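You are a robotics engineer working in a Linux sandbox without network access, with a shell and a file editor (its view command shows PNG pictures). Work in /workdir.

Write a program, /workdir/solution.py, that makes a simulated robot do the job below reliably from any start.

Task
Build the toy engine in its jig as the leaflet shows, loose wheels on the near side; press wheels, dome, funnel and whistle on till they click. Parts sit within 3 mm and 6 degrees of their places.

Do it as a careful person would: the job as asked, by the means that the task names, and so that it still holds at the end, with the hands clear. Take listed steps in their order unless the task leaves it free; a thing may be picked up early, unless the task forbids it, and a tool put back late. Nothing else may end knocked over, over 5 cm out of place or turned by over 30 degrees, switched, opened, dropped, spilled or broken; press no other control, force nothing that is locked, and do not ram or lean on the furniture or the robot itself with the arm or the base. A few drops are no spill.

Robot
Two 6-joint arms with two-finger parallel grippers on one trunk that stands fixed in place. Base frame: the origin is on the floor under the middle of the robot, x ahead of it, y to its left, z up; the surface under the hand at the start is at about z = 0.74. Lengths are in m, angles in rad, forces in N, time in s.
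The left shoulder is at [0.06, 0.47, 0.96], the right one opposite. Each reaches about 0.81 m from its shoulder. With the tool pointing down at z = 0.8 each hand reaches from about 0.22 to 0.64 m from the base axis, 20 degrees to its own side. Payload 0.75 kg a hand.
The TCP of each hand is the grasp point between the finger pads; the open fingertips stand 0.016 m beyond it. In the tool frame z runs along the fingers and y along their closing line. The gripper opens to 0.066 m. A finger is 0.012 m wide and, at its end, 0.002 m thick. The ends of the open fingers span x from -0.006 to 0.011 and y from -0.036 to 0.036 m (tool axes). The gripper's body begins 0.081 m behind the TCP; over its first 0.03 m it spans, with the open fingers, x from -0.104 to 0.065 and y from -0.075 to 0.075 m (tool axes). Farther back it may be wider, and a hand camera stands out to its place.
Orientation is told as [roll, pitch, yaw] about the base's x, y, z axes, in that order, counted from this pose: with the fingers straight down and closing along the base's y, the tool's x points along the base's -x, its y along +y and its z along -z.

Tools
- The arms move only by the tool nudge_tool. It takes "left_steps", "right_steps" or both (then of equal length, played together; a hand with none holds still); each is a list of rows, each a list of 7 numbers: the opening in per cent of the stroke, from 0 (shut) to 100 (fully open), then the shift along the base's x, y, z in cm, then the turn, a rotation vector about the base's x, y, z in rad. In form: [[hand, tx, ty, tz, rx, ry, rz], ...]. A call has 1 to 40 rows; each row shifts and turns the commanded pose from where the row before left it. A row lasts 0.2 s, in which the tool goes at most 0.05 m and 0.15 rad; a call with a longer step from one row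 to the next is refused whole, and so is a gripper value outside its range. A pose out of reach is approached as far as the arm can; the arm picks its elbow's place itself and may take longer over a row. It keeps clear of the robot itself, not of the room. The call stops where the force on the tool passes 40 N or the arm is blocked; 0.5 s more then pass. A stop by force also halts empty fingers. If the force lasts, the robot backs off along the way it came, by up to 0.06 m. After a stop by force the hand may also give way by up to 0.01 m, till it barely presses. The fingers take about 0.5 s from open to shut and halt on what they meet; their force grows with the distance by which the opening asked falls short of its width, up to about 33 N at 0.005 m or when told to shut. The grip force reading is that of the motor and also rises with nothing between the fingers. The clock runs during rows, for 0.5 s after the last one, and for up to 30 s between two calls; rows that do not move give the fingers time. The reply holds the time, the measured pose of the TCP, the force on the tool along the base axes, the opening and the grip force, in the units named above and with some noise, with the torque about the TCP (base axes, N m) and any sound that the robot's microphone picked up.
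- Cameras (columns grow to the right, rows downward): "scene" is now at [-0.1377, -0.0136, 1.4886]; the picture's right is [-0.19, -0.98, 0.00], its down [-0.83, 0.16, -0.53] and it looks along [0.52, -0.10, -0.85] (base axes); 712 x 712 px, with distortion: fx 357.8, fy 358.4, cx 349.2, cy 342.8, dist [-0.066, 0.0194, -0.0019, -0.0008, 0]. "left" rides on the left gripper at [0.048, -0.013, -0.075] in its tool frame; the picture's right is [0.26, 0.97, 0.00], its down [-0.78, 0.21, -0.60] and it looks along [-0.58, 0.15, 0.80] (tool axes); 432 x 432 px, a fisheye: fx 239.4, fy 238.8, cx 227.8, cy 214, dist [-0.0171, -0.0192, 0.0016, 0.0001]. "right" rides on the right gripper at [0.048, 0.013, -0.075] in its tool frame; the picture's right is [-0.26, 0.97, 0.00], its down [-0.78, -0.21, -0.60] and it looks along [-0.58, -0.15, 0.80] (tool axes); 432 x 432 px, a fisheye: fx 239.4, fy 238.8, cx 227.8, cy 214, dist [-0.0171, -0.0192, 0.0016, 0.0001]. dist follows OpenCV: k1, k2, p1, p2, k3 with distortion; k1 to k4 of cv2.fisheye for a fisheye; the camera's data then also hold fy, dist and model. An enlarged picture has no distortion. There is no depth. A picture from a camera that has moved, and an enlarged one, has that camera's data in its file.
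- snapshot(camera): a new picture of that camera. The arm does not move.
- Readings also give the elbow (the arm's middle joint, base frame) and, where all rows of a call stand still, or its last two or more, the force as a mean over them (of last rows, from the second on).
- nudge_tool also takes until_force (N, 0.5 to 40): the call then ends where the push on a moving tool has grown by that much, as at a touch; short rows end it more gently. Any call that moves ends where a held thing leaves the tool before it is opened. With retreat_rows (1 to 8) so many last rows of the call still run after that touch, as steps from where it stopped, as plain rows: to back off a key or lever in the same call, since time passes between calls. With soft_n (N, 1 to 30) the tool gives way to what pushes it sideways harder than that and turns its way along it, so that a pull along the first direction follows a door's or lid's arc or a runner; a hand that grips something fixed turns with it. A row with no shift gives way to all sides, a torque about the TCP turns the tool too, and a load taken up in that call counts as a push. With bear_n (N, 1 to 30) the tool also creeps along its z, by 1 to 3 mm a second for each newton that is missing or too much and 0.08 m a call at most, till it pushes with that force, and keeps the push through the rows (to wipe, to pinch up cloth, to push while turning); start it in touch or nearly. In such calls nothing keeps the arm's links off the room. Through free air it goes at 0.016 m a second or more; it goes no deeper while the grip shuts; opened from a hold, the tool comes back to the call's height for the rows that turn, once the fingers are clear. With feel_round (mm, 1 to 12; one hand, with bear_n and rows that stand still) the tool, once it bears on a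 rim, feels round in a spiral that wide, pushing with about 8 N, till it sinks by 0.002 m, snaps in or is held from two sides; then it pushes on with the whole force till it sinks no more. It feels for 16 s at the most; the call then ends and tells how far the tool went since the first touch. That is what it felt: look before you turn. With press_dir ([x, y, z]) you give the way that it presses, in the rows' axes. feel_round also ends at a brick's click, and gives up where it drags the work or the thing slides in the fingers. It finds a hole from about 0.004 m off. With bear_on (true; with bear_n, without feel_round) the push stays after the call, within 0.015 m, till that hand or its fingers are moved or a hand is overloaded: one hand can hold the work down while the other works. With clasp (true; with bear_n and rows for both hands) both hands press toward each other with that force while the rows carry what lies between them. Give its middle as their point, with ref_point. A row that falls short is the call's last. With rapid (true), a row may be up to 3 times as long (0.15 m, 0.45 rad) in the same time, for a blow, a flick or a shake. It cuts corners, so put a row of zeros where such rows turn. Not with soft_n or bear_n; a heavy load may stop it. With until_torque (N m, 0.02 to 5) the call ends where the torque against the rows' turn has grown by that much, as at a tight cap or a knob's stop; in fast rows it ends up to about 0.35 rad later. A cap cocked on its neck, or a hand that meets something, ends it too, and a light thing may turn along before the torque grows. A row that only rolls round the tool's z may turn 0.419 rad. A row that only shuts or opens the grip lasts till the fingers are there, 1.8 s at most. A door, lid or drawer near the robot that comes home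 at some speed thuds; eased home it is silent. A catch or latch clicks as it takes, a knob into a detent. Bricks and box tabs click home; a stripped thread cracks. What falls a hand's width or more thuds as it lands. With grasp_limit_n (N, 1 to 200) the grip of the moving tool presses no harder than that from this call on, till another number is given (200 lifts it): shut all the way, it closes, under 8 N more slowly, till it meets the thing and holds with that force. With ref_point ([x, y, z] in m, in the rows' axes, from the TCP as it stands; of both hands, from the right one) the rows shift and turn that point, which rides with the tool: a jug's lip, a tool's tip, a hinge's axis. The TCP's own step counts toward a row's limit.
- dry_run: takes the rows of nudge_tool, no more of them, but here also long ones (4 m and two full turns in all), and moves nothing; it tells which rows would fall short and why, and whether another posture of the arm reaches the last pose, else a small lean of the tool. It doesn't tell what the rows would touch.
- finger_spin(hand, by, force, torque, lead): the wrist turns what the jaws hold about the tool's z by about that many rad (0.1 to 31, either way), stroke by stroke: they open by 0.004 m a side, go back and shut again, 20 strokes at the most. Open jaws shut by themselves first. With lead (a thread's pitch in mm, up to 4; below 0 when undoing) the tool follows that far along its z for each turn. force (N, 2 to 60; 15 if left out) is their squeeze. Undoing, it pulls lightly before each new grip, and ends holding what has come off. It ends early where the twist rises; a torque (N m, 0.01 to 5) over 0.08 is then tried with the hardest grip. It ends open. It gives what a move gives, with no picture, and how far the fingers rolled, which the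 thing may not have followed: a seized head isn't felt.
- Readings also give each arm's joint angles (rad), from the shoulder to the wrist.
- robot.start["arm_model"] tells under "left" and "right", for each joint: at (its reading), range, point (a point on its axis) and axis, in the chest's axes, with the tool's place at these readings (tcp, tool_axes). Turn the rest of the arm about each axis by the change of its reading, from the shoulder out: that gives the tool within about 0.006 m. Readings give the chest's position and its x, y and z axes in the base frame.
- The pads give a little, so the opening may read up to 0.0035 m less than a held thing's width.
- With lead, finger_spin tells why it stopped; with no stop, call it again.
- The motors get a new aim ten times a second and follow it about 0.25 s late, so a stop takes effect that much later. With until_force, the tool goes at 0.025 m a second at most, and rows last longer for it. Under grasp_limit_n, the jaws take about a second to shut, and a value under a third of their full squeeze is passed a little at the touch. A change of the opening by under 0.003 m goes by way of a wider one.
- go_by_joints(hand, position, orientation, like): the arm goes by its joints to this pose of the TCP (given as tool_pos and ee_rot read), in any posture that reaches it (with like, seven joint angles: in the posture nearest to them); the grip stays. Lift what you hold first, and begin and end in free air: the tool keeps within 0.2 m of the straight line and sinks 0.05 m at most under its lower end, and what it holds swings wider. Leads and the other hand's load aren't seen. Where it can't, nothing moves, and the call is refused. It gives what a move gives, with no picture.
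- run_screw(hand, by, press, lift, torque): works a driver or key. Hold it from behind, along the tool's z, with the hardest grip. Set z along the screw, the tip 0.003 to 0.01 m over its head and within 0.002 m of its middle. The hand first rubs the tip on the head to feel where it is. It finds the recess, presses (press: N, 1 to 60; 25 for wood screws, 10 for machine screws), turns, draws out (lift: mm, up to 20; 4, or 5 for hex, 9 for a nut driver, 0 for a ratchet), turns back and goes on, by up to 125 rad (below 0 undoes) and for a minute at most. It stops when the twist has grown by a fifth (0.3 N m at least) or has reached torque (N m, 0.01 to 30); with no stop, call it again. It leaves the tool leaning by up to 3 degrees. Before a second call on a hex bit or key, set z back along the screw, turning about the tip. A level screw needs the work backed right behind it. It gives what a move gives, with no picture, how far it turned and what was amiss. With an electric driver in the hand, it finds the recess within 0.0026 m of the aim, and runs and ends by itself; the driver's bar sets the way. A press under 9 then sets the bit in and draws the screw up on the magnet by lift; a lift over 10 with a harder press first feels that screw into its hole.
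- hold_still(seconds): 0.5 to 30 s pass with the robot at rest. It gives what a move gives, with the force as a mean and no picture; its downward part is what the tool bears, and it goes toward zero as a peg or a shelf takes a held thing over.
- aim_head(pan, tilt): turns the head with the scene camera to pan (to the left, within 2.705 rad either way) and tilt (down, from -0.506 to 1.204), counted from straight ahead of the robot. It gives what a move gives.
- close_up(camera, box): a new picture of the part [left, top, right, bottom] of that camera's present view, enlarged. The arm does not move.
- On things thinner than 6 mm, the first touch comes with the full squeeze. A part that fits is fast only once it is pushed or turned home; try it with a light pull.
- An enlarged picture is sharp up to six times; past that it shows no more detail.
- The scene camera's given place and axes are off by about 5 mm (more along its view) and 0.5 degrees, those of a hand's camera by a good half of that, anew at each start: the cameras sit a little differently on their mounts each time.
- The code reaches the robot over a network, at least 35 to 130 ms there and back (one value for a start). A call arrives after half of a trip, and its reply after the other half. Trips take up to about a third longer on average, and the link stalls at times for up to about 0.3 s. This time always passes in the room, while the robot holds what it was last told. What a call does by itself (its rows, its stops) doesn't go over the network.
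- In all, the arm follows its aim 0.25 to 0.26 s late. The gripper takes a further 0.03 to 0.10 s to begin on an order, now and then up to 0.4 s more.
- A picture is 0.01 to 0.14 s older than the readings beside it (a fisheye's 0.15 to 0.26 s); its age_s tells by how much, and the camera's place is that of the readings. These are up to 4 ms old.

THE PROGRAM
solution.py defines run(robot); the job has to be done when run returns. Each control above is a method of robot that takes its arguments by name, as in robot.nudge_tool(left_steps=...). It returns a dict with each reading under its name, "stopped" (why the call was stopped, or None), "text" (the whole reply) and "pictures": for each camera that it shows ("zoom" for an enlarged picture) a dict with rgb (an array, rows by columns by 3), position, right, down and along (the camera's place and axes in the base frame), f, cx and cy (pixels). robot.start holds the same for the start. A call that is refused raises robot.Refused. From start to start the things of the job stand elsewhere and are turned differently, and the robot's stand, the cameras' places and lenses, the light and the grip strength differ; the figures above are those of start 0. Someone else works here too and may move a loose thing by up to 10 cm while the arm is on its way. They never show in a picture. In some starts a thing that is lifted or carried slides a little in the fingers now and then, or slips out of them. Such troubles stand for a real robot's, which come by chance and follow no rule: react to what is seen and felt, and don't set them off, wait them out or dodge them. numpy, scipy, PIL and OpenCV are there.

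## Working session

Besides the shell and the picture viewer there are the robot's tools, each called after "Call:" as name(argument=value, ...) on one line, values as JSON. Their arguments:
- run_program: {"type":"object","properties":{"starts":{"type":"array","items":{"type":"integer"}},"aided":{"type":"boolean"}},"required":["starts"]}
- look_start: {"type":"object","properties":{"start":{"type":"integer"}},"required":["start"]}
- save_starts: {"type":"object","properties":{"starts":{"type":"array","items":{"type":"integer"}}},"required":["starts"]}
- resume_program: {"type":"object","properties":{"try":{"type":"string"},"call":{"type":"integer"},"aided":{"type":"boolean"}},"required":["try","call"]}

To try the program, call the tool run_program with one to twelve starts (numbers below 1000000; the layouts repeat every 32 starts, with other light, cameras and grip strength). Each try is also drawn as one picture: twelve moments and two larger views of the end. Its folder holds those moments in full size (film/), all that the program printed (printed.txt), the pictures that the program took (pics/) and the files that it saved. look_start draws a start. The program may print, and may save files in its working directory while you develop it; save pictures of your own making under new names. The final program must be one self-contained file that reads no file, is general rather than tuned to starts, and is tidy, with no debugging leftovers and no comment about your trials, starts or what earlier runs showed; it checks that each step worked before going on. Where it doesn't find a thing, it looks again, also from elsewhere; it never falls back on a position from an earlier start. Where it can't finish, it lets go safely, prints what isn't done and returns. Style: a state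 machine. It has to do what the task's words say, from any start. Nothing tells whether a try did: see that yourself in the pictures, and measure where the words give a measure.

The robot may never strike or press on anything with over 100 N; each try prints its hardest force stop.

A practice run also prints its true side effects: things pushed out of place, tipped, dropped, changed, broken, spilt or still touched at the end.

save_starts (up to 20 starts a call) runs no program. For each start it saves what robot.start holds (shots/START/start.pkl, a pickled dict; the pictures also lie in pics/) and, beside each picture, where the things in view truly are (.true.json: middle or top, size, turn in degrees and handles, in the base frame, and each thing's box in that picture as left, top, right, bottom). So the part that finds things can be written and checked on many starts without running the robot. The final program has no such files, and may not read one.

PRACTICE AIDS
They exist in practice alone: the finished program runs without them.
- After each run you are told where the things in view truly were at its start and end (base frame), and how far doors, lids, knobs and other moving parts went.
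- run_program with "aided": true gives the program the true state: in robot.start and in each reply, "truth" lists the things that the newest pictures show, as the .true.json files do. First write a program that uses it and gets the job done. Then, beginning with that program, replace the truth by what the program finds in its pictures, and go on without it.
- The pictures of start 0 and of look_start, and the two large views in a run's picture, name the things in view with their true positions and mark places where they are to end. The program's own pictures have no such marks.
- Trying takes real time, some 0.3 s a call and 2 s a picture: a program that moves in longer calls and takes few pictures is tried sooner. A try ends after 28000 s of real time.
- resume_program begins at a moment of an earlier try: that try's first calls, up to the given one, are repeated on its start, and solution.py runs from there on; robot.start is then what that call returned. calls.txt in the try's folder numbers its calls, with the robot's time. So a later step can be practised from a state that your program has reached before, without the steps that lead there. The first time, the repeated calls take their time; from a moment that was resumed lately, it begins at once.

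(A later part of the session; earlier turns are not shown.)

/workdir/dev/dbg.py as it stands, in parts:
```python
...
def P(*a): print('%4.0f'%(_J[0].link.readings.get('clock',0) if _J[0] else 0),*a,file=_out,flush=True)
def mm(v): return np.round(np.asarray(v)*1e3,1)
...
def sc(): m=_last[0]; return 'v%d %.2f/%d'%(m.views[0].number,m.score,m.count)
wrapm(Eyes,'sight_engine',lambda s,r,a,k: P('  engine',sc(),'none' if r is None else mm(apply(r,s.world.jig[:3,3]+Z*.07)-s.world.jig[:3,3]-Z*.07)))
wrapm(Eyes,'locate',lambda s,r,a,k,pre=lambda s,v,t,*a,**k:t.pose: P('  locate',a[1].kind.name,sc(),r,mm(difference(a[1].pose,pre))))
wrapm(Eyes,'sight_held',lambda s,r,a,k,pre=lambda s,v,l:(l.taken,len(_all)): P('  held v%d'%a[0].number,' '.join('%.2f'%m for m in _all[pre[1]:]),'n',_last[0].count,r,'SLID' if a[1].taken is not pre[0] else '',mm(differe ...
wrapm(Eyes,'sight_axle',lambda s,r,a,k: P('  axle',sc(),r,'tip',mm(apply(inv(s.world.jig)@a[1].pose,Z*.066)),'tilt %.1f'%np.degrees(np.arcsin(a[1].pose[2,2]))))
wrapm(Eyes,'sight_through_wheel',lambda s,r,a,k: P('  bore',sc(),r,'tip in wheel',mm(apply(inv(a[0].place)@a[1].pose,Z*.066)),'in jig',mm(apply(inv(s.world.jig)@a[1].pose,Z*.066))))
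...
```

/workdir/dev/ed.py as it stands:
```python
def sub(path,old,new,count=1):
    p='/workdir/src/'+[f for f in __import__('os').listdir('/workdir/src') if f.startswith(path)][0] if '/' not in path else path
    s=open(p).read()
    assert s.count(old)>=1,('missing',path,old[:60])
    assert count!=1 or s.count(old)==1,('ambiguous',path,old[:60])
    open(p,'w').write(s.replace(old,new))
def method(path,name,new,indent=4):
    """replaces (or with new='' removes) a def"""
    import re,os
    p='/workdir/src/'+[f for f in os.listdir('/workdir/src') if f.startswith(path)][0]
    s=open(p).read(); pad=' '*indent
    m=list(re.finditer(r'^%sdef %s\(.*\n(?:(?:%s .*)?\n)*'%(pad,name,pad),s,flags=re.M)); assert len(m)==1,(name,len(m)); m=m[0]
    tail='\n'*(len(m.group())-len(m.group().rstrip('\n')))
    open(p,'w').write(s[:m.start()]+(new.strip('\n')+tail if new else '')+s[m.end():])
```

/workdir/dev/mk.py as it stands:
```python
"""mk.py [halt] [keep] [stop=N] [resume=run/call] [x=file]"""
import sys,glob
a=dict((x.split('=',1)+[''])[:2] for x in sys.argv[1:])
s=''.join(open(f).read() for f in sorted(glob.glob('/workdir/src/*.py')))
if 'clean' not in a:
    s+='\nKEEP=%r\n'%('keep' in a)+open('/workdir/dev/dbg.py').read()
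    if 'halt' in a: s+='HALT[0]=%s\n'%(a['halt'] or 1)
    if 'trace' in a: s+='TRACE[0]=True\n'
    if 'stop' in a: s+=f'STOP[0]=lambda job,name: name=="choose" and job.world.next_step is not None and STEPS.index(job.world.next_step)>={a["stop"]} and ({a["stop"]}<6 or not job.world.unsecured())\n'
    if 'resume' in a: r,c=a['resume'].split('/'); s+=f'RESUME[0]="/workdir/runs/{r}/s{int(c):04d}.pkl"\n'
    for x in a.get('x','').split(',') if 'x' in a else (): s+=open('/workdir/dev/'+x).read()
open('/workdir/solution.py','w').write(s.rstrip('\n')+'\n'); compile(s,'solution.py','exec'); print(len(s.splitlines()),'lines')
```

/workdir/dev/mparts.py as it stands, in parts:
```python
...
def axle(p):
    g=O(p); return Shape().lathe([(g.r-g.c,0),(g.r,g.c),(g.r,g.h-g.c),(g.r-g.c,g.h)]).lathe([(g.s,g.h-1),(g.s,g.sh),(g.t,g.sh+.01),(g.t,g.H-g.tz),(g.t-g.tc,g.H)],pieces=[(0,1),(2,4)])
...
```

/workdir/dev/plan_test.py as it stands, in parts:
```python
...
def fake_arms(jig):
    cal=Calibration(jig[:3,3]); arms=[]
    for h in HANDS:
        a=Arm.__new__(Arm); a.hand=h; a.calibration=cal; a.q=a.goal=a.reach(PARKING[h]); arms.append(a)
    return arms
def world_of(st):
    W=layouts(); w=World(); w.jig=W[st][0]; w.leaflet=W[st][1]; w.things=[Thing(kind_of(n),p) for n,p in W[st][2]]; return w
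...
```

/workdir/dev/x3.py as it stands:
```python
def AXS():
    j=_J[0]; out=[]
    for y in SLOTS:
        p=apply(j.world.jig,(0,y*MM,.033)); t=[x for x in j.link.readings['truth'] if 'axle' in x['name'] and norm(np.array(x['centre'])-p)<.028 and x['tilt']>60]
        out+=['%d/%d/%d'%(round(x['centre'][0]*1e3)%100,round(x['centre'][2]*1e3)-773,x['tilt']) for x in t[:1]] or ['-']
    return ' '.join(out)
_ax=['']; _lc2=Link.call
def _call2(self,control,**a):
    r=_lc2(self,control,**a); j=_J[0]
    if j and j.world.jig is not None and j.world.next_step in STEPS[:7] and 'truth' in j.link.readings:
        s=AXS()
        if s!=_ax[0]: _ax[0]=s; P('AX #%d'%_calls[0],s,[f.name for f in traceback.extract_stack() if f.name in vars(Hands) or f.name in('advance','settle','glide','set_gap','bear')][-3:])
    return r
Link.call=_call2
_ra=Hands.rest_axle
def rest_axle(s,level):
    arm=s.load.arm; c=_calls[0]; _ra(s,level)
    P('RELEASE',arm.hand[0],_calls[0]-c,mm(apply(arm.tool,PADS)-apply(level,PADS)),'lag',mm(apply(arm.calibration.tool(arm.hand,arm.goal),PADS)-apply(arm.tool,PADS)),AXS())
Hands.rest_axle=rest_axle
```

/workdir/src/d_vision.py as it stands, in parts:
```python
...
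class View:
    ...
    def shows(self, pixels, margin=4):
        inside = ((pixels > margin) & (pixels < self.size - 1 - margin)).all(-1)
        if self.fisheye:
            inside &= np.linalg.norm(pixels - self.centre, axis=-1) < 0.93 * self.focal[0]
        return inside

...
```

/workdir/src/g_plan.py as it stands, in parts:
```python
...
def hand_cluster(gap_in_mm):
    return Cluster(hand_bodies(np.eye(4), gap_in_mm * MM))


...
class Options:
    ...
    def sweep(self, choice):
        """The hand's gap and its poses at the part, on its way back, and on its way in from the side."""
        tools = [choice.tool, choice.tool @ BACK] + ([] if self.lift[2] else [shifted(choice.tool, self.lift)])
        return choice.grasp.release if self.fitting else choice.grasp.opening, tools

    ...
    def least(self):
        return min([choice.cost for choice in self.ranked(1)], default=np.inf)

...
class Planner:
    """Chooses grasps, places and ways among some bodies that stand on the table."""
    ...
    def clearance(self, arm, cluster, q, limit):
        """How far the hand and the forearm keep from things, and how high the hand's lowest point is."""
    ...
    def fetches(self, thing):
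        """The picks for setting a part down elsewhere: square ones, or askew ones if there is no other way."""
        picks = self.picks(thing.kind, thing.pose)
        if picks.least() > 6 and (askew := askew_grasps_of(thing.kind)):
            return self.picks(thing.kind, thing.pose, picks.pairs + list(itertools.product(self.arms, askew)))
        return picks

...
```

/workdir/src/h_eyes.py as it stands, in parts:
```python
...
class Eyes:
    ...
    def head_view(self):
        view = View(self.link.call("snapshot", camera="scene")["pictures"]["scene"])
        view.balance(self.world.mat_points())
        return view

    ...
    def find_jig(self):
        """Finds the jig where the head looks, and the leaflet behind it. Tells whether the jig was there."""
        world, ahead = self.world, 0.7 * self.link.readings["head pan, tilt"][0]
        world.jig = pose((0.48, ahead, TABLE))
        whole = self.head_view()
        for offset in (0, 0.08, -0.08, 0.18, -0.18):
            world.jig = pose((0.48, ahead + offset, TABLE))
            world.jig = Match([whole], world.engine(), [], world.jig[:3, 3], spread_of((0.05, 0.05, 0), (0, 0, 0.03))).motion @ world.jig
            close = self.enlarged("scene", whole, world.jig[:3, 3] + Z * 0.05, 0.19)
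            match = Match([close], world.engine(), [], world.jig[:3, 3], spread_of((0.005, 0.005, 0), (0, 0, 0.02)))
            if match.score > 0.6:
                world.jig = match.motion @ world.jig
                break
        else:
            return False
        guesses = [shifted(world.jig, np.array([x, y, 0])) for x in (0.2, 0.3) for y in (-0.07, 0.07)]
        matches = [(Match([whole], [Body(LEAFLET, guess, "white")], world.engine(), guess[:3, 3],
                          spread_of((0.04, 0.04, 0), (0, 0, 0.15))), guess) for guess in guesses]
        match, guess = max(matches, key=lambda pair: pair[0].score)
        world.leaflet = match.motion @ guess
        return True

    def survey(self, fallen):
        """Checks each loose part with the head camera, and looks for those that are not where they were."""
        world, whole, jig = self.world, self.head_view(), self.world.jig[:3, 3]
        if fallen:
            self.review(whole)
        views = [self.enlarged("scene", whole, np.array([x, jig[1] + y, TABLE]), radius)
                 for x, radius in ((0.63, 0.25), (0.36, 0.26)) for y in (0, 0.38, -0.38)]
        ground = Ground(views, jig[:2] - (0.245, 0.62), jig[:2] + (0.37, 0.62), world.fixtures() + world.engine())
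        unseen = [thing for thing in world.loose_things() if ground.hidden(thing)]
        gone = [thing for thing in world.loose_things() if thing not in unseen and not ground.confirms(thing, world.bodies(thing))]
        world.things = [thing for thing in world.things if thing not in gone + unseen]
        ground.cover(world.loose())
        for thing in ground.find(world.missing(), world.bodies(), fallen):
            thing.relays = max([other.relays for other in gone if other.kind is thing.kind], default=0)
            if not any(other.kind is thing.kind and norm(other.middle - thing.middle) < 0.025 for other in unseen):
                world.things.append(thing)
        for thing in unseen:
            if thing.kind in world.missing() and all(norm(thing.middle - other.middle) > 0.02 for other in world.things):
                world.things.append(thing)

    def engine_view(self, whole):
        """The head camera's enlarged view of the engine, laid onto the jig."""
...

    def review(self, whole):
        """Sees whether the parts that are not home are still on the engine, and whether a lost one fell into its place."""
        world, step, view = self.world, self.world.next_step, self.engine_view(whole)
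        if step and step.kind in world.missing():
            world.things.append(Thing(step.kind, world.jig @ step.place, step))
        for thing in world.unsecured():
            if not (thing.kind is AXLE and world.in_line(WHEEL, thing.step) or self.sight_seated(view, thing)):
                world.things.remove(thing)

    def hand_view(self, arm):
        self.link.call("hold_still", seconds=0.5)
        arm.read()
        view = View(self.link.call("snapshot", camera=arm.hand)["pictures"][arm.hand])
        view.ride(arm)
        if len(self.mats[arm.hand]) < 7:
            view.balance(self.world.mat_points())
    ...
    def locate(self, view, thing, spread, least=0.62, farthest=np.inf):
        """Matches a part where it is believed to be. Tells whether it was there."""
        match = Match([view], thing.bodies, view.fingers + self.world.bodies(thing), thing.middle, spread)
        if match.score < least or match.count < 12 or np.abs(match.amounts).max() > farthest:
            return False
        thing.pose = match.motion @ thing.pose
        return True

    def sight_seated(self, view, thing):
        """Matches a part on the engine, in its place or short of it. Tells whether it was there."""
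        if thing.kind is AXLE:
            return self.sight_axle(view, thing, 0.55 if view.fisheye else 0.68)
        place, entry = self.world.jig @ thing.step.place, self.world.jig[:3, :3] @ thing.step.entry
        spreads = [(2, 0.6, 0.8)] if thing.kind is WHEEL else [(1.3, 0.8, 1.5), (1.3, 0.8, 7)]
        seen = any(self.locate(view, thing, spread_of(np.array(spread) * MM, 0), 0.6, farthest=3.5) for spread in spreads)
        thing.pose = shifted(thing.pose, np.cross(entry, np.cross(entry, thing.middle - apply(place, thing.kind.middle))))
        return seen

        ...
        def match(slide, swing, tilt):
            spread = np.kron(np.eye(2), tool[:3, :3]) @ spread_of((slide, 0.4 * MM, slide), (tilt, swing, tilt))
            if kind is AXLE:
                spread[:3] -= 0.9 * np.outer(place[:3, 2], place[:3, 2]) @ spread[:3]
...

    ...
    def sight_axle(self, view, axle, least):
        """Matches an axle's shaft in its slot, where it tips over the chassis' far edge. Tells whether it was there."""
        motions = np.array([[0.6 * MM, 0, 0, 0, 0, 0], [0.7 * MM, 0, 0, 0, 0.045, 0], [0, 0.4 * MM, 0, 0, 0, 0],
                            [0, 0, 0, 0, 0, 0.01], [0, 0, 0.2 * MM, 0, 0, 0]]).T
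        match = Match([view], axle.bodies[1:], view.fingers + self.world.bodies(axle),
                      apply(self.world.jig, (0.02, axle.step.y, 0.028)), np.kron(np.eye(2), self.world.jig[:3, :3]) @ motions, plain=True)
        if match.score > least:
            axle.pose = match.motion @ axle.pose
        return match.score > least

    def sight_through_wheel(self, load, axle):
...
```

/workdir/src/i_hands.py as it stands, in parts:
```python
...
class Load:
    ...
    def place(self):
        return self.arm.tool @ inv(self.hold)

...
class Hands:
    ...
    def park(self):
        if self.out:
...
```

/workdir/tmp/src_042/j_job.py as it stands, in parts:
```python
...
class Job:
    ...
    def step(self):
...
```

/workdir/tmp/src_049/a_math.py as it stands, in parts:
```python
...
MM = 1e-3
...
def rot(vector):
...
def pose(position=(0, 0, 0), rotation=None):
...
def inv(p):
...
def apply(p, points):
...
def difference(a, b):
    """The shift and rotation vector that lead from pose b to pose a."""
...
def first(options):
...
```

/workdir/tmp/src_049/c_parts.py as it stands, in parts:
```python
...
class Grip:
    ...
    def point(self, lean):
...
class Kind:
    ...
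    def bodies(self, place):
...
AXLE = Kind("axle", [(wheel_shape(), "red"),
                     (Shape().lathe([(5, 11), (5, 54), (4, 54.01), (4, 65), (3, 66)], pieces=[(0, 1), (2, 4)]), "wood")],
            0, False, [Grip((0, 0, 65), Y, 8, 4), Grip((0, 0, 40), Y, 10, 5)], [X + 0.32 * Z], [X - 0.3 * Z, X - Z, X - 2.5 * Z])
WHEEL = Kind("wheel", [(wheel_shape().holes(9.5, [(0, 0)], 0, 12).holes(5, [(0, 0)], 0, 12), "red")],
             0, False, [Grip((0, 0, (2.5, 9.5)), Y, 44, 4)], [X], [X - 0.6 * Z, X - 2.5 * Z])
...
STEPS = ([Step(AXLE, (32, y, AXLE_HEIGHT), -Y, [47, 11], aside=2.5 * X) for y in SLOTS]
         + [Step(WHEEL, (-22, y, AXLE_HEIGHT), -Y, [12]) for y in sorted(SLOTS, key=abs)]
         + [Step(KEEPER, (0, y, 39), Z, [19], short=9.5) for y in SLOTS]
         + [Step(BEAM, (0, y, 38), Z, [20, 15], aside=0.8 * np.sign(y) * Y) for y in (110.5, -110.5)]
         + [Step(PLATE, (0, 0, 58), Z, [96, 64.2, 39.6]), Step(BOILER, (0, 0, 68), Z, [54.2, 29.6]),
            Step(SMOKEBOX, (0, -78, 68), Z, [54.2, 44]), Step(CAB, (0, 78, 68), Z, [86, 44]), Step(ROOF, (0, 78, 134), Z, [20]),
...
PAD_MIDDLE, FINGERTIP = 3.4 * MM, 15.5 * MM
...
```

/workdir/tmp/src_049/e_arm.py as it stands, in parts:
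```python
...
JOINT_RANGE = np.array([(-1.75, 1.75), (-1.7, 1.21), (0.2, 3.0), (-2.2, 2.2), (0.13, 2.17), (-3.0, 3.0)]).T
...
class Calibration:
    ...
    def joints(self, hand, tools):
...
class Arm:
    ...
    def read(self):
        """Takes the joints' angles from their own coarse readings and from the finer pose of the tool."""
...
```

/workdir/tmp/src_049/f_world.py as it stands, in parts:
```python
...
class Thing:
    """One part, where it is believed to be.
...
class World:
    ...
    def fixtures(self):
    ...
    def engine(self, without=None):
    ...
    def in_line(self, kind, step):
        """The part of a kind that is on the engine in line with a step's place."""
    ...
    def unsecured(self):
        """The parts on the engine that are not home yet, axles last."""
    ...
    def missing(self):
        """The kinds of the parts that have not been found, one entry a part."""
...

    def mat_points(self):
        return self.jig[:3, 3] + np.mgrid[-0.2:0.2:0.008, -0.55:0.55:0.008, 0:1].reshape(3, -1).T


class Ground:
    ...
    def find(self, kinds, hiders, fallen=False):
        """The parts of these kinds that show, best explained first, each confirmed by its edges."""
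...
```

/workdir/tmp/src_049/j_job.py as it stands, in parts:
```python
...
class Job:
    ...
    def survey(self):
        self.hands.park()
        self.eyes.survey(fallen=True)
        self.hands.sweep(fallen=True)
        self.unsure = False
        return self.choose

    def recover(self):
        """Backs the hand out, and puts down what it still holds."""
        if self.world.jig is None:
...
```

```bash
cd /workdir && cat > tmp/e.py <<'E'
import sys; sys.path.insert(0,'/workdir/dev')
from ed import *
sub('h','''        if fallen:
            self.review(whole)
''','''        doubtful = self.review(whole) if fallen else []
''')
sub('h','ground.find(world.missing(), world.bodies(), fallen):','ground.find(world.missing() + [thing.kind for thing in doubtful], world.bodies(), fallen):')
sub('h','''        for thing in unseen:
            if thing.kind in''','''        for thing in doubtful:
            if world.surplus(thing.kind):
                world.things.remove(thing)
        for thing in unseen:
            if thing.kind in''')
method('h','review','''
    def review(self, whole):
        """Drops the parts that are not home and no longer show on the engine. Gives the others, least clearly seen first."""
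        world, view = self.world, self.engine_view(whole)
        scores = {thing: self.sight_seated(view, thing) for thing in world.unsecured()
                  if not (thing.kind is AXLE and world.in_line(WHEEL, thing.step))}
        world.things = [thing for thing in world.things if scores.get(thing, 1)]
        return sorted(filter(scores.get, scores), key=scores.get)

    def sight_lost(self, step):
        """Sees whether a part that is nowhere on the table has fallen into its place."""
        thing = Thing(step.kind, self.world.jig @ step.place, step)
        if self.sight_seated(self.engine_view(self.head_view()), thing):
            self.world.things.append(thing)
''')
sub('h','''        """Matches a part where it is believed to be. Tells whether it was there."""''','''        """Matches a part where it is believed to be. Tells how well it shows there; zero if it does not."""''')
sub('h','''            return False
        thing.pose = match.motion @ thing.pose
        return True
''','''            return 0.0
        thing.pose = match.motion @ thing.pose
        return match.score
''')
sub('h','''in its place or short of it. Tells whether it was there."""''','''in its place or short of it. Tells how well it shows."""''')
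sub('h','seen = any(self.locate(view','seen = first(self.locate(view')
sub('h','''thing.kind.middle))))
        return seen''','''thing.kind.middle))))
        return seen or 0.0''')
sub('h','''far edge. Tells whether it was there."""''','''far edge. Tells how well it shows."""''')
sub('h','''        if match.score > least:
            axle.pose = match.motion @ axle.pose
        return match.score > least
''','''        if match.score < least:
            return 0.0
        axle.pose = match.motion @ axle.pose
        return match.score
''')
sub('f','''    def mat_points(self):''','''    def surplus(self, kind):
        return sum(thing.kind is kind for thing in self.things) > sum(step.kind is kind for step in STEPS)

    def mat_points(self):''')
sub('j','''        self.hands.sweep(fallen=True)
        self.unsure = False
''','''        self.hands.sweep(fallen=True)
        if (step := self.world.next_step) and step.kind in self.world.missing():
            self.hands.park()
            self.eyes.sight_lost(step)
        self.unsure = False
''')
sub('/workdir/dev/dbg.py',"sc(),r,mm(difference(a[1].pose,pre))","sc(),bool(r),mm(difference(a[1].pose,pre))")
sub('/workdir/dev/dbg.py',"P('  axle',sc(),r,","P('  axle',sc(),bool(r),")
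E
python3 tmp/e.py && python3 dev/mk.py halt=6 x=x2.py,x3.py && cat > dev/reach.py <<'E'
"""random + local search for the grasp with the most room on a stuck part"""
exec(open('/workdir/dev/plan_test.py').read().split("if __name__")[0])
from scipy.optimize import minimize
def room_q(q):
    return (np.minimum(q-JOINT_RANGE[0],JOINT_RANGE[1]-q)-(0.06,0.02,0.15,0.06,0.03,0.06)).min()
def explore(w,arms,t,n=6000):
    pl=Planner(w,arms,w.fixtures()+w.engine()); rnd=np.random.default_rng(0); res=[]; k=t.kind
    for arm in arms:
      for gi,grip in enumerate(k.grips):
        def tool_of(p,sym):
            lean,skew,roll=p; across=np.cross(grip.closing,Z); ask=rot(Z*skew)@rot(across*roll)
            c,a=ask@grip.closing,ask@rot(grip.closing*lean)@-Z; turn=np.c_[np.cross(c,a),c,a]
            pt=grip.point(lean)+Z*(len(grip.band)-1)*grip.width/2*abs(np.tan(roll))
            return t.pose@sym@pose(pt-turn@(PAD_MIDDLE,0,FINGERTIP-grip.depth),turn)
        gap=min(66,round(grip.width/MM)+9); cl=hand_cluster(gap)
        def merit(p,sym):
            T=tool_of(p,sym); q=arm.calibration.joints(arm.hand,T)
            if not np.isfinite(q).all() or room_q(q)<0: return -1
            r,h=pl.clearance(arm,cl,q,0.012); return min(r,h+0.008)
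        for name,sk,ro in (('square',0,0),('askew',0 if k.round else .45,.42)):
            best=(-1,None,None)
            for _ in range(n//len(k.grips)):
                p=rnd.uniform(-1,1,3)*(1.35,sk,ro); sym=pose(rotation=rot(Z*rnd.uniform(0,7))) if k.round else k.symmetries[rnd.integers(k.turns)]
                m=merit(p,sym)
                if m>best[0]: best=(m,p,sym)
            if best[0]>-.004: 
                T=tool_of(*best[1:]); print('   ',arm.hand,'grip',gi,name,'room %.1f'%(best[0]*1e3),np.degrees(best[1]).round(),'az %.0f'%np.degrees(np.arctan2(T[1,2],T[0,2])),'q',arm.calibration.joints(arm.hand,T),flush=True)
if __name__=='__main__':
  for st in map(int,sys.argv[1:]):
    w=world_of(st); arms=fake_arms(w.jig); bare=Planner(w,arms,w.fixtures()+w.engine())
    for t in w.things:
        c=bare.fetches(t).least()
        if c>5:
            print(st,t.kind.name,mm(apply(inv(w.jig),t.middle)[:2]).round(),'yaw %.0f'%np.degrees(np.arctan2(t.pose[1,0],t.pose[0,0])),'cost %.1f'%c,flush=True); explore(w,arms,t)
E
(for i in $(seq 1 40); do uptime; sleep 60; done > tmp/load.txt &) ; (nohup python3 dev/reach.py 1 3 6 10 12 14 > tmp/reach.txt 2>&1 &)
```

```text
2602 lines
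```

Call:
run_program(starts=[6,10,12,14,8,7,0,15,37,43], aided=true)

```text
start 6: the program ran to its end; ended at 1944 s after 1493 calls; force stops 0; side effects: none; picture: runs/050_start6/film.png
truly, at the start (base frame, m): wheeled axle middle [0.302, 0.237, 0.773], turned -76.0 degrees; walnut keeper middle [0.685, 0.181, 0.749], turned 32.0 degrees; wheeled axle middle [0.583, 0.126, 0.773], turned -52.0 degrees; walnut keeper middle [0.388, 0.213, 0.749], turned -30.0 degrees; wheeled axle middle [0.328, 0.138, 0.773], turned 20.0 degrees; walnut keeper middle [0.608, 0.448, 0.749], turned 61.0 degrees; yellow buffer beam middle [0.556, -0.009, 0.75], turned 177.0 degrees; yellow buffer beam middle [0.323, 0.411, 0.75], turned 131.0 degrees; walnut footplate middle [0.365, -0.047, 0.745], turned 96.0 degrees; green boiler middle [0.647, -0.032, 0.762], turned -85.0 degrees; black smokebox middle [0.405, -0.452, 0.762], turned -114.0 degrees; blue cab middle [0.573, -0.369, 0.773], turned -25.0 degrees; white cab roof middle [0.618, -0.233, 0.745], turned 37.0 degrees; loose red wheel middle [0.578, 0.28, 0.746], turned -18.0 degrees; loose red wheel middle [0.491, 0.355, 0.746], turned 29.0 degrees; loose red wheel middle [0.348, 0.309, 0.746], turned -122.0 degrees
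truly, at the end (base frame, m): wheeled axle middle [0.482, 0.053, 0.773], turned -90.0 degrees; wheeled axle middle [0.481, -0.052, 0.773], turned -90.0 degrees; wheeled axle middle [0.48, 0.0, 0.773], turned 90.0 degrees; yellow buffer beam middle [0.481, -0.11, 0.788], turned -90.0 degrees; yellow buffer beam middle [0.48, 0.111, 0.788], turned -90.0 degrees; walnut footplate middle [0.481, 0.001, 0.803], turned 90.0 degrees; green boiler middle [0.481, 0.0, 0.83], turned -90.0 degrees; black smokebox middle [0.481, -0.077, 0.83], turned 90.0 degrees; blue cab middle [0.481, 0.079, 0.841], turned -90.0 degrees; white cab roof middle [0.481, 0.079, 0.879], turned 127.0 degrees; loose red wheel middle [0.454, -0.052, 0.773], turned -90.0 degrees; loose red wheel middle [0.454, 0.052, 0.773], turned 90.0 degrees; loose red wheel middle [0.453, 0.0, 0.773], turned -90.0 degrees; yellow dome middle [0.481, -0.026, 0.864], turned -92.0 degrees; black funnel middle [0.481, -0.078, 0.874], turned 127.0 degrees; red whistle middle [0.481, 0.078, 0.898], turned -7.0 degrees
Setback: the buffer beam does not lie as it was set down.
Setback: the axle at -52 mm does not show in its place.
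Setback: something holds the right hand up.
The engine is built.

start 10: the program ran to its end; ended at 1666 s after 1205 calls; force stops 0; side effects: none; picture: runs/050_start10/film.png
truly, at the start (base frame, m): wheeled axle middle [0.315, 0.244, 0.773], turned -114.0 degrees; walnut keeper middle [0.575, 0.068, 0.749], turned -42.0 degrees; wheeled axle middle [0.603, 0.321, 0.773], turned -143.0 degrees; walnut keeper middle [0.52, 0.292, 0.749], turned -32.0 degrees; wheeled axle middle [0.466, 0.159, 0.773], turned 66.0 degrees; walnut keeper middle [0.28, -0.015, 0.749], turned 77.0 degrees; yellow buffer beam middle [0.618, -0.002, 0.75], turned -32.0 degrees; yellow buffer beam middle [0.318, 0.135, 0.75], turned -25.0 degrees; walnut footplate middle [0.328, -0.157, 0.745], turned 51.0 degrees; green boiler middle [0.648, -0.107, 0.762], turned -66.0 degrees; black smokebox middle [0.622, -0.389, 0.762], turned -146.0 degrees; blue cab middle [0.508, -0.564, 0.773], turned -6.0 degrees; white cab roof middle [0.531, -0.476, 0.745], turned -163.0 degrees; loose red wheel middle [0.384, 0.157, 0.746], turned 101.0 degrees; loose red wheel middle [0.553, 0.219, 0.746], turned 39.0 degrees; loose red wheel middle [0.443, 0.236, 0.746], turned 18.0 degrees
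truly, at the end (base frame, m): wheeled axle middle [0.479, -0.048, 0.773], turned -90.0 degrees; walnut keeper middle [0.48, -0.1, 0.788], turned -90.0 degrees; wheeled axle middle [0.481, -0.152, 0.773], turned 90.0 degrees; walnut keeper middle [0.481, -0.152, 0.788], turned -90.0 degrees; wheeled axle middle [0.481, -0.1, 0.773], turned -90.0 degrees; walnut keeper middle [0.479, -0.048, 0.788], turned 90.0 degrees; yellow buffer beam middle [0.48, -0.21, 0.788], turned 90.0 degrees; yellow buffer beam middle [0.481, 0.01, 0.788], turned 89.0 degrees; walnut footplate middle [0.592, -0.29, 0.745], turned 78.0 degrees; green boiler middle [0.648, -0.107, 0.762], turned -66.0 degrees; black smokebox middle [0.36, -0.55, 0.762], turned -179.0 degrees; blue cab middle [0.508, -0.564, 0.773], turned -6.0 degrees; white cab roof middle [0.531, -0.476, 0.745], turned -163.0 degrees; loose red wheel middle [0.452, -0.048, 0.773], turned 90.0 degrees; loose red wheel middle [0.453, -0.152, 0.773], turned 90.0 degrees; loose red wheel middle [0.454, -0.1, 0.773], turned 90.0 degrees
Setback: the axle at -52 mm does not show in its place.
Setback: the keeper is not in the fingers as it was.
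Setback: the keeper is not in the fingers as it was.
Setback: the keeper is not in the fingers as it was.
Setback: the keeper is not in the fingers as it was.
Setback: there is no way to fit the footplate at +0 mm.

start 12: the program ran to its end; ended at 1187 s after 816 calls; force stops 0; side effects: none; picture: runs/050_start12/film.png
truly, at the start (base frame, m): wheeled axle middle [0.621, 0.169, 0.773], turned -80.0 degrees; walnut keeper middle [0.499, 0.413, 0.749], turned -71.0 degrees; wheeled axle middle [0.342, 0.418, 0.773], turned 74.0 degrees; walnut keeper middle [0.271, 0.151, 0.749], turned 58.0 degrees; wheeled axle middle [0.448, 0.204, 0.773], turned -106.0 degrees; walnut keeper middle [0.563, 0.102, 0.749], turned -98.0 degrees; yellow buffer beam middle [0.552, 0.268, 0.75], turned -63.0 degrees; yellow buffer beam middle [0.412, 0.126, 0.75], turned 9.0 degrees; walnut footplate middle [0.35, -0.019, 0.745], turned -90.0 degrees; green boiler middle [0.608, -0.149, 0.762], turned 91.0 degrees; black smokebox middle [0.33, -0.189, 0.762], turned 10.0 degrees; blue cab middle [0.556, -0.35, 0.773], turned -122.0 degrees; white cab roof middle [0.312, -0.304, 0.745], turned -129.0 degrees; loose red wheel middle [0.361, 0.191, 0.746], turned 86.0 degrees; loose red wheel middle [0.372, 0.273, 0.746], turned -30.0 degrees; loose red wheel middle [0.294, 0.218, 0.746], turned -70.0 degrees
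truly, at the end (base frame, m): wheeled axle middle [0.481, -0.053, 0.773], turned -90.0 degrees; walnut keeper middle [0.48, 0.051, 0.788], turned 90.0 degrees; wheeled axle middle [0.48, 0.051, 0.773], turned 90.0 degrees; walnut keeper middle [0.243, 0.168, 0.749], turned 57.0 degrees; wheeled axle middle [0.481, -0.001, 0.773], turned 90.0 degrees; walnut keeper middle [0.481, -0.001, 0.788], turned -90.0 degrees; yellow buffer beam middle [0.552, 0.268, 0.75], turned -63.0 degrees; yellow buffer beam middle [0.412, 0.126, 0.75], turned 9.0 degrees; walnut footplate middle [0.35, -0.019, 0.745], turned -90.0 degrees; green boiler middle [0.608, -0.149, 0.762], turned 91.0 degrees; black smokebox middle [0.33, -0.189, 0.762], turned 10.0 degrees; blue cab middle [0.556, -0.35, 0.773], turned -122.0 degrees; white cab roof middle [0.312, -0.304, 0.745], turned -129.0 degrees; loose red wheel middle [0.454, -0.053, 0.773], turned 90.0 degrees; loose red wheel middle [0.453, 0.051, 0.773], turned 90.0 degrees; loose red wheel middle [0.453, -0.001, 0.773], turned -90.0 degrees
Setback: something holds the right hand up.
Setback: something holds the left hand up.
Setback: something holds the left hand up.
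Setback: there is no way to fit the keeper at -52 mm.
Setback: there is no way to fit the keeper at -52 mm.
Setback: there is no way to fit the keeper at -52 mm.

start 14: the program ran to its end; ended at 774 s after 532 calls; force stops 0; side effects: none; picture: runs/050_start14/film.png
truly, at the start (base frame, m): wheeled axle middle [0.656, 0.237, 0.773], turned 55.0 degrees; walnut keeper middle [0.503, 0.092, 0.749], turned 39.0 degrees; wheeled axle middle [0.31, 0.258, 0.773], turned -109.0 degrees; walnut keeper middle [0.287, 0.071, 0.749], turned -120.0 degrees; wheeled axle middle [0.568, 0.226, 0.773], turned -128.0 degrees; walnut keeper middle [0.389, 0.005, 0.749], turned -29.0 degrees; yellow buffer beam middle [0.324, 0.175, 0.75], turned -150.0 degrees; yellow buffer beam middle [0.556, -0.162, 0.75], turned 6.0 degrees; walnut footplate middle [0.351, -0.226, 0.745], turned 141.0 degrees; green boiler middle [0.58, -0.304, 0.762], turned 128.0 degrees; black smokebox middle [0.484, -0.466, 0.762], turned -126.0 degrees; blue cab middle [0.357, -0.539, 0.773], turned -62.0 degrees; white cab roof middle [0.264, -0.411, 0.745], turned 127.0 degrees; loose red wheel middle [0.584, -0.048, 0.746], turned 68.0 degrees; loose red wheel middle [0.411, 0.136, 0.746], turned -142.0 degrees; loose red wheel middle [0.435, 0.257, 0.746], turned -177.0 degrees
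truly, at the end (base frame, m): wheeled axle middle [0.479, -0.047, 0.774], turned -87.0 degrees; walnut keeper middle [0.363, 0.076, 0.749], turned 31.0 degrees; wheeled axle middle [0.538, -0.055, 0.778], turned -84.0 degrees; walnut keeper middle [0.287, 0.071, 0.749], turned -120.0 degrees; wheeled axle middle [0.479, -0.151, 0.774], turned 89.0 degrees; walnut keeper middle [0.389, 0.005, 0.749], turned -29.0 degrees; yellow buffer beam middle [0.324, 0.175, 0.75], turned -150.0 degrees; yellow buffer beam middle [0.561, -0.55, 0.75], turned 0.0 degrees; walnut footplate middle [0.351, -0.226, 0.745], turned 141.0 degrees; green boiler middle [0.361, -0.375, 0.791], turned 91.0 degrees; black smokebox middle [0.484, -0.466, 0.762], turned -126.0 degrees; blue cab middle [0.357, -0.539, 0.773], turned -62.0 degrees; white cab roof middle [0.264, -0.411, 0.745], turned 127.0 degrees; loose red wheel middle [0.584, -0.048, 0.746], turned 67.0 degrees; loose red wheel middle [0.411, 0.136, 0.746], turned -142.0 degrees; loose red wheel middle [0.423, -0.102, 0.746], turned -58.0 degrees
Setback: the wheel at +0 mm does not show in its place.
Setback: something holds the right hand up.
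Setback: the axle does not lie as it was set down.
Setback: there is no way to fit the axle at +0 mm.
Setback: there is no way to fit the axle at +0 mm.
Setback: there is no way to fit the axle at +0 mm.

start 8: the program ran to its end; ended at 979 s after 645 calls; force stops 0; side effects: none; picture: runs/050_start8/film.png
truly, at the start (base frame, m): wheeled axle middle [0.541, 0.361, 0.773], turned 130.0 degrees; walnut keeper middle [0.523, 0.16, 0.749], turned 174.0 degrees; wheeled axle middle [0.402, 0.193, 0.773], turned 144.0 degrees; walnut keeper middle [0.232, 0.18, 0.749], turned 56.0 degrees; wheeled axle middle [0.249, 0.266, 0.773], turned -94.0 degrees; walnut keeper middle [0.347, 0.094, 0.749], turned 30.0 degrees; yellow buffer beam middle [0.578, 0.09, 0.75], turned -24.0 degrees; walnut footplate middle [0.311, -0.09, 0.745], turned -103.0 degrees; green boiler middle [0.554, -0.256, 0.762], turned -102.0 degrees; black smokebox middle [0.492, -0.514, 0.762], turned 109.0 degrees; blue cab middle [0.316, -0.393, 0.773], turned 43.0 degrees; white cab roof middle [0.361, -0.278, 0.745], turned 152.0 degrees; loose red wheel middle [0.567, 0.005, 0.746], turned -154.0 degrees; loose red wheel middle [0.581, 0.269, 0.746], turned -10.0 degrees; loose red wheel middle [0.361, 0.287, 0.746], turned -33.0 degrees; yellow dome middle [0.439, -0.254, 0.752], turned 57.0 degrees
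truly, at the end (base frame, m): wheeled axle middle [0.428, -0.102, 0.774], turned 87.0 degrees; walnut keeper middle [0.523, 0.16, 0.749], turned 174.0 degrees; wheeled axle middle [0.441, -0.05, 0.777], turned 90.0 degrees; walnut keeper middle [0.232, 0.18, 0.749], turned 56.0 degrees; wheeled axle middle [0.434, 0.002, 0.777], turned -96.0 degrees; walnut keeper middle [0.347, 0.094, 0.749], turned 30.0 degrees; yellow buffer beam middle [0.461, -0.002, 0.75], turned -177.0 degrees; yellow buffer beam middle [0.578, 0.09, 0.75], turned -24.0 degrees; walnut footplate middle [0.311, -0.09, 0.745], turned -103.0 degrees; green boiler middle [0.554, -0.256, 0.762], turned -102.0 degrees; black smokebox middle [0.492, -0.514, 0.762], turned 109.0 degrees; blue cab middle [0.316, -0.393, 0.773], turned 43.0 degrees; white cab roof middle [0.361, -0.278, 0.745], turned 152.0 degrees; loose red wheel middle [0.409, 0.376, 0.746], turned 47.0 degrees; loose red wheel middle [0.399, -0.054, 0.761], turned -91.0 degrees; loose red wheel middle [0.38, -0.005, 0.751], turned 142.0 degrees
Setback: the wheel at +0 mm does not show in its place.
Setback: the wheel at +52 mm does not show in its place.
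Setback: the axle at +0 mm does not show through the wheel.
Setback: there is no way to fit the axle at +52 mm.
Setback: the axle is not where it was.
Setback: the axle is not where it was.

start 7: the program ran to its end; ended at 1968 s after 1563 calls; force stops 0; side effects: none; picture: runs/050_start7/film.png
truly, at the start (base frame, m): wheeled axle middle [0.311, 0.381, 0.773], turned -77.0 degrees; walnut keeper middle [0.563, 0.323, 0.749], turned -35.0 degrees; wheeled axle middle [0.55, 0.216, 0.773], turned -31.0 degrees; walnut keeper middle [0.568, 0.38, 0.749], turned 115.0 degrees; wheeled axle middle [0.71, 0.392, 0.773], turned 23.0 degrees; walnut keeper middle [0.621, 0.316, 0.749], turned -14.0 degrees; yellow buffer beam middle [0.291, 0.584, 0.75], turned -118.0 degrees; yellow buffer beam middle [0.392, 0.174, 0.75], turned -170.0 degrees; walnut footplate middle [0.303, 0.012, 0.745], turned -94.0 degrees; green boiler middle [0.611, 0.115, 0.762], turned 127.0 degrees; black smokebox middle [0.591, -0.149, 0.762], turned 48.0 degrees; blue cab middle [0.333, -0.376, 0.773], turned 179.0 degrees; white cab roof middle [0.604, -0.339, 0.745], turned 136.0 degrees; loose red wheel middle [0.4, 0.268, 0.746], turned -57.0 degrees; loose red wheel middle [0.423, 0.356, 0.746], turned 92.0 degrees; loose red wheel middle [0.51, 0.437, 0.746], turned 15.0 degrees
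truly, at the end (base frame, m): wheeled axle middle [0.481, 0.152, 0.773], turned -90.0 degrees; wheeled axle middle [0.48, 0.1, 0.773], turned -90.0 degrees; wheeled axle middle [0.482, 0.048, 0.773], turned -90.0 degrees; yellow buffer beam middle [0.48, 0.211, 0.788], turned -89.0 degrees; yellow buffer beam middle [0.481, -0.01, 0.788], turned 90.0 degrees; walnut footplate middle [0.48, 0.1, 0.803], turned 90.0 degrees; green boiler middle [0.48, 0.1, 0.83], turned 90.0 degrees; black smokebox middle [0.48, 0.022, 0.83], turned 91.0 degrees; blue cab middle [0.48, 0.178, 0.841], turned -90.0 degrees; white cab roof middle [0.48, 0.178, 0.879], turned -118.0 degrees; loose red wheel middle [0.454, 0.048, 0.773], turned -90.0 degrees; loose red wheel middle [0.453, 0.1, 0.773], turned 90.0 degrees; loose red wheel middle [0.453, 0.152, 0.773], turned -90.0 degrees; yellow dome middle [0.48, 0.074, 0.864], turned 43.0 degrees; black funnel middle [0.481, 0.022, 0.874], turned -127.0 degrees; red whistle middle [0.48, 0.178, 0.898], turned -150.0 degrees
Setback: the keeper at +52 mm does not go in.
Setback: the keeper at +52 mm does not show in its place.
Setback: the buffer beam is not where it was.
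Setback: the buffer beam is not where it was.
The engine is built.

start 0: the program ran to its end; ended at 1962 s after 1477 calls; force stops 0; side effects: none; picture: runs/050_start0/film.png
truly, at the start (base frame, m): wheeled axle middle [0.33, 0.175, 0.773], turned 126.0 degrees; walnut keeper middle [0.328, 0.112, 0.749], turned 113.0 degrees; wheeled axle middle [0.679, 0.133, 0.773], turned 136.0 degrees; walnut keeper middle [0.465, -0.011, 0.749], turned -7.0 degrees; wheeled axle middle [0.462, 0.298, 0.773], turned -92.0 degrees; walnut keeper middle [0.376, -0.132, 0.749], turned 131.0 degrees; yellow buffer beam middle [0.377, -0.068, 0.75], turned 43.0 degrees; yellow buffer beam middle [0.39, 0.045, 0.75], turned 83.0 degrees; walnut footplate middle [0.632, -0.193, 0.745], turned -82.0 degrees; green boiler middle [0.649, -0.425, 0.762], turned 168.0 degrees; black smokebox middle [0.55, -0.584, 0.762], turned 65.0 degrees; blue cab middle [0.379, -0.497, 0.773], turned 81.0 degrees; white cab roof middle [0.382, -0.269, 0.745], turned 114.0 degrees; loose red wheel middle [0.569, -0.018, 0.746], turned 91.0 degrees; loose red wheel middle [0.428, 0.121, 0.746], turned 128.0 degrees; loose red wheel middle [0.596, 0.125, 0.746], turned -84.0 degrees
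truly, at the end (base frame, m): wheeled axle middle [0.48, -0.147, 0.773], turned -90.0 degrees; wheeled axle middle [0.481, -0.251, 0.773], turned 90.0 degrees; walnut keeper middle [0.481, -0.251, 0.788], turned 89.0 degrees; wheeled axle middle [0.481, -0.199, 0.773], turned -90.0 degrees; walnut keeper middle [0.48, -0.147, 0.788], turned 89.0 degrees; yellow buffer beam middle [0.48, -0.089, 0.788], turned -90.0 degrees; yellow buffer beam middle [0.48, -0.31, 0.788], turned 90.0 degrees; walnut footplate middle [0.481, -0.199, 0.803], turned 90.0 degrees; green boiler middle [0.481, -0.199, 0.83], turned -90.0 degrees; black smokebox middle [0.481, -0.277, 0.83], turned 90.0 degrees; blue cab middle [0.481, -0.121, 0.841], turned 1.0 degrees; white cab roof middle [0.48, -0.121, 0.879], turned 159.0 degrees; loose red wheel middle [0.453, -0.147, 0.773], turned -90.0 degrees; loose red wheel middle [0.454, -0.199, 0.773], turned -90.0 degrees; loose red wheel middle [0.454, -0.251, 0.773], turned 90.0 degrees; yellow dome middle [0.48, -0.225, 0.864], turned 55.0 degrees
Setback: the wheel at -52 mm does not go home.
The engine is built.

start 15: the program ran to its end; ended at 2086 s after 1548 calls; force stops 0; side effects: none; picture: runs/050_start15/film.png
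truly, at the start (base frame, m): wheeled axle middle [0.593, 0.081, 0.773], turned -81.0 degrees; walnut keeper middle [0.597, 0.296, 0.749], turned -66.0 degrees; wheeled axle middle [0.586, 0.161, 0.773], turned -41.0 degrees; walnut keeper middle [0.523, 0.297, 0.749], turned 48.0 degrees; wheeled axle middle [0.355, 0.309, 0.773], turned 142.0 degrees; walnut keeper middle [0.36, 0.229, 0.749], turned -122.0 degrees; yellow buffer beam middle [0.498, 0.426, 0.75], turned 156.0 degrees; yellow buffer beam middle [0.641, 0.357, 0.75], turned 140.0 degrees; walnut footplate middle [0.35, 0.058, 0.745], turned -118.0 degrees; green boiler middle [0.493, -0.326, 0.762], turned -89.0 degrees; black smokebox middle [0.398, -0.147, 0.762], turned -87.0 degrees; blue cab middle [0.562, -0.044, 0.773], turned 74.0 degrees; white cab roof middle [0.268, -0.211, 0.745], turned -147.0 degrees; loose red wheel middle [0.445, 0.223, 0.746], turned 63.0 degrees; loose red wheel middle [0.435, 0.298, 0.746], turned -110.0 degrees; loose red wheel middle [0.293, 0.387, 0.746], turned -101.0 degrees
truly, at the end (base frame, m): wheeled axle middle [0.48, -0.052, 0.773], turned 90.0 degrees; wheeled axle middle [0.481, 0.0, 0.773], turned -90.0 degrees; wheeled axle middle [0.481, 0.052, 0.773], turned -90.0 degrees; yellow buffer beam middle [0.48, -0.111, 0.788], turned 89.0 degrees; yellow buffer beam middle [0.48, 0.11, 0.788], turned 90.0 degrees; walnut footplate middle [0.479, 0.0, 0.803], turned -90.0 degrees; green boiler middle [0.479, -0.001, 0.83], turned -90.0 degrees; black smokebox middle [0.48, -0.078, 0.83], turned -90.0 degrees; blue cab middle [0.48, 0.077, 0.841], turned -92.0 degrees; white cab roof middle [0.48, 0.077, 0.879], turned 76.0 degrees; loose red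 wheel middle [0.453, -0.052, 0.773], turned 90.0 degrees; loose red wheel middle [0.454, 0.052, 0.773], turned -90.0 degrees; loose red wheel middle [0.454, 0.0, 0.773], turned 90.0 degrees; yellow dome middle [0.48, -0.026, 0.864], turned -11.0 degrees; black funnel middle [0.48, -0.078, 0.874], turned 125.0 degrees; red whistle middle [0.48, 0.078, 0.898], turned -44.0 degrees
Setback: the wheel at +0 mm does not show.
Setback: something holds the right hand up.
All is fitted, but the last picture does not confirm the funnel at -78 mm.

start 37: the program ran to its end; ended at 1905 s after 1523 calls; force stops 0; side effects: none; picture: runs/050_start37/film.png
truly, at the start (base frame, m): wheeled axle middle [0.279, 0.414, 0.773], turned -28.0 degrees; walnut keeper middle [0.596, 0.196, 0.749], turned 84.0 degrees; wheeled axle middle [0.232, 0.303, 0.773], turned -97.0 degrees; walnut keeper middle [0.347, 0.292, 0.749], turned 25.0 degrees; wheeled axle middle [0.498, 0.183, 0.773], turned 42.0 degrees; walnut keeper middle [0.247, 0.163, 0.749], turned -153.0 degrees; yellow buffer beam middle [0.595, 0.28, 0.75], turned 6.0 degrees; yellow buffer beam middle [0.255, 0.096, 0.75], turned -30.0 degrees; walnut footplate middle [0.34, 0.071, 0.745], turned -83.0 degrees; green boiler middle [0.58, -0.105, 0.762], turned -90.0 degrees; black smokebox middle [0.313, -0.253, 0.762], turned -66.0 degrees; blue cab middle [0.429, -0.333, 0.773], turned -97.0 degrees; white cab roof middle [0.565, 0.076, 0.745], turned 39.0 degrees; loose red wheel middle [0.422, 0.28, 0.746], turned -44.0 degrees; loose red wheel middle [0.397, 0.362, 0.746], turned 59.0 degrees; loose red wheel middle [0.257, 0.495, 0.746], turned 179.0 degrees
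truly, at the end (base frame, m): wheeled axle middle [0.431, 0.102, 0.773], turned -90.0 degrees; wheeled axle middle [0.428, 0.05, 0.773], turned -90.0 degrees; wheeled axle middle [0.428, -0.003, 0.773], turned -90.0 degrees; yellow buffer beam middle [0.43, 0.161, 0.788], turned -91.0 degrees; yellow buffer beam middle [0.43, -0.061, 0.788], turned 89.0 degrees; walnut footplate middle [0.429, 0.05, 0.803], turned -90.0 degrees; green boiler middle [0.429, 0.05, 0.83], turned -90.0 degrees; black smokebox middle [0.429, -0.028, 0.83], turned -90.0 degrees; blue cab middle [0.43, 0.128, 0.841], turned -90.0 degrees; white cab roof middle [0.43, 0.128, 0.879], turned 19.0 degrees; loose red wheel middle [0.401, -0.002, 0.773], turned -90.0 degrees; loose red wheel middle [0.401, 0.05, 0.773], turned 90.0 degrees; loose red wheel middle [0.403, 0.102, 0.773], turned 90.0 degrees; yellow dome middle [0.43, 0.024, 0.864], turned 37.0 degrees; black funnel middle [0.429, -0.028, 0.874], turned -73.0 degrees; red whistle middle [0.43, 0.128, 0.898], turned 27.0 degrees
Setback: the keeper at -52 mm does not go in.
Setback: the left arm was stopped: stopped in row 8 (left hand): the held thing left the tool; the commanded pose is now the measured one.
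Setback: the right arm was stopped: stopped in row 7 (right hand): the held thing left the tool; the commanded pose is now the measured one.
The engine is built.

start 43: the program ran to its end; ended at 1810 s after 1471 calls; force stops 0; side effects: none; picture: runs/050_start43/film.png
truly, at the start (base frame, m): wheeled axle middle [0.569, 0.152, 0.773], turned -45.0 degrees; walnut keeper middle [0.408, 0.355, 0.749], turned -76.0 degrees; wheeled axle middle [0.51, 0.43, 0.773], turned 5.0 degrees; walnut keeper middle [0.483, 0.221, 0.749], turned 180.0 degrees; wheeled axle middle [0.316, 0.269, 0.773], turned 99.0 degrees; walnut keeper middle [0.568, 0.373, 0.749], turned 158.0 degrees; yellow buffer beam middle [0.314, 0.369, 0.75], turned -167.0 degrees; yellow buffer beam middle [0.28, 0.162, 0.75], turned 108.0 degrees; walnut footplate middle [0.272, -0.006, 0.745], turned -87.0 degrees; green boiler middle [0.625, -0.17, 0.762], turned 119.0 degrees; black smokebox middle [0.577, -0.334, 0.762], turned 72.0 degrees; blue cab middle [0.594, -0.048, 0.773], turned -7.0 degrees; white cab roof middle [0.521, -0.157, 0.745], turned 1.0 degrees; loose red wheel middle [0.398, 0.267, 0.746], turned -104.0 degrees; loose red wheel middle [0.487, 0.3, 0.746], turned -89.0 degrees; loose red wheel middle [0.314, 0.511, 0.746], turned 5.0 degrees
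truly, at the end (base frame, m): wheeled axle middle [0.431, -0.001, 0.773], turned -89.0 degrees; wheeled axle middle [0.431, 0.051, 0.773], turned 90.0 degrees; wheeled axle middle [0.431, 0.103, 0.773], turned 90.0 degrees; yellow buffer beam middle [0.431, -0.06, 0.788], turned -90.0 degrees; yellow buffer beam middle [0.43, 0.161, 0.788], turned 89.0 degrees; walnut footplate middle [0.431, 0.051, 0.803], turned -90.0 degrees; green boiler middle [0.43, 0.051, 0.83], turned 90.0 degrees; black smokebox middle [0.431, -0.027, 0.83], turned 88.0 degrees; blue cab middle [0.43, 0.128, 0.841], turned 0.0 degrees; white cab roof middle [0.43, 0.129, 0.879], turned -31.0 degrees; loose red wheel middle [0.404, 0.103, 0.773], turned -90.0 degrees; loose red wheel middle [0.404, -0.002, 0.773], turned -89.0 degrees; loose red wheel middle [0.404, 0.051, 0.773], turned -90.0 degrees; yellow dome middle [0.43, 0.025, 0.864], turned -16.0 degrees; black funnel middle [0.431, -0.027, 0.874], turned -6.0 degrees; red whistle middle [0.43, 0.129, 0.898], turned 83.0 degrees
Setback: the wheel at +52 mm does not go home.
Setback: the keeper at +52 mm does not show in its place.
Setback: the keeper is not in the fingers as it was.
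The engine is built.
```

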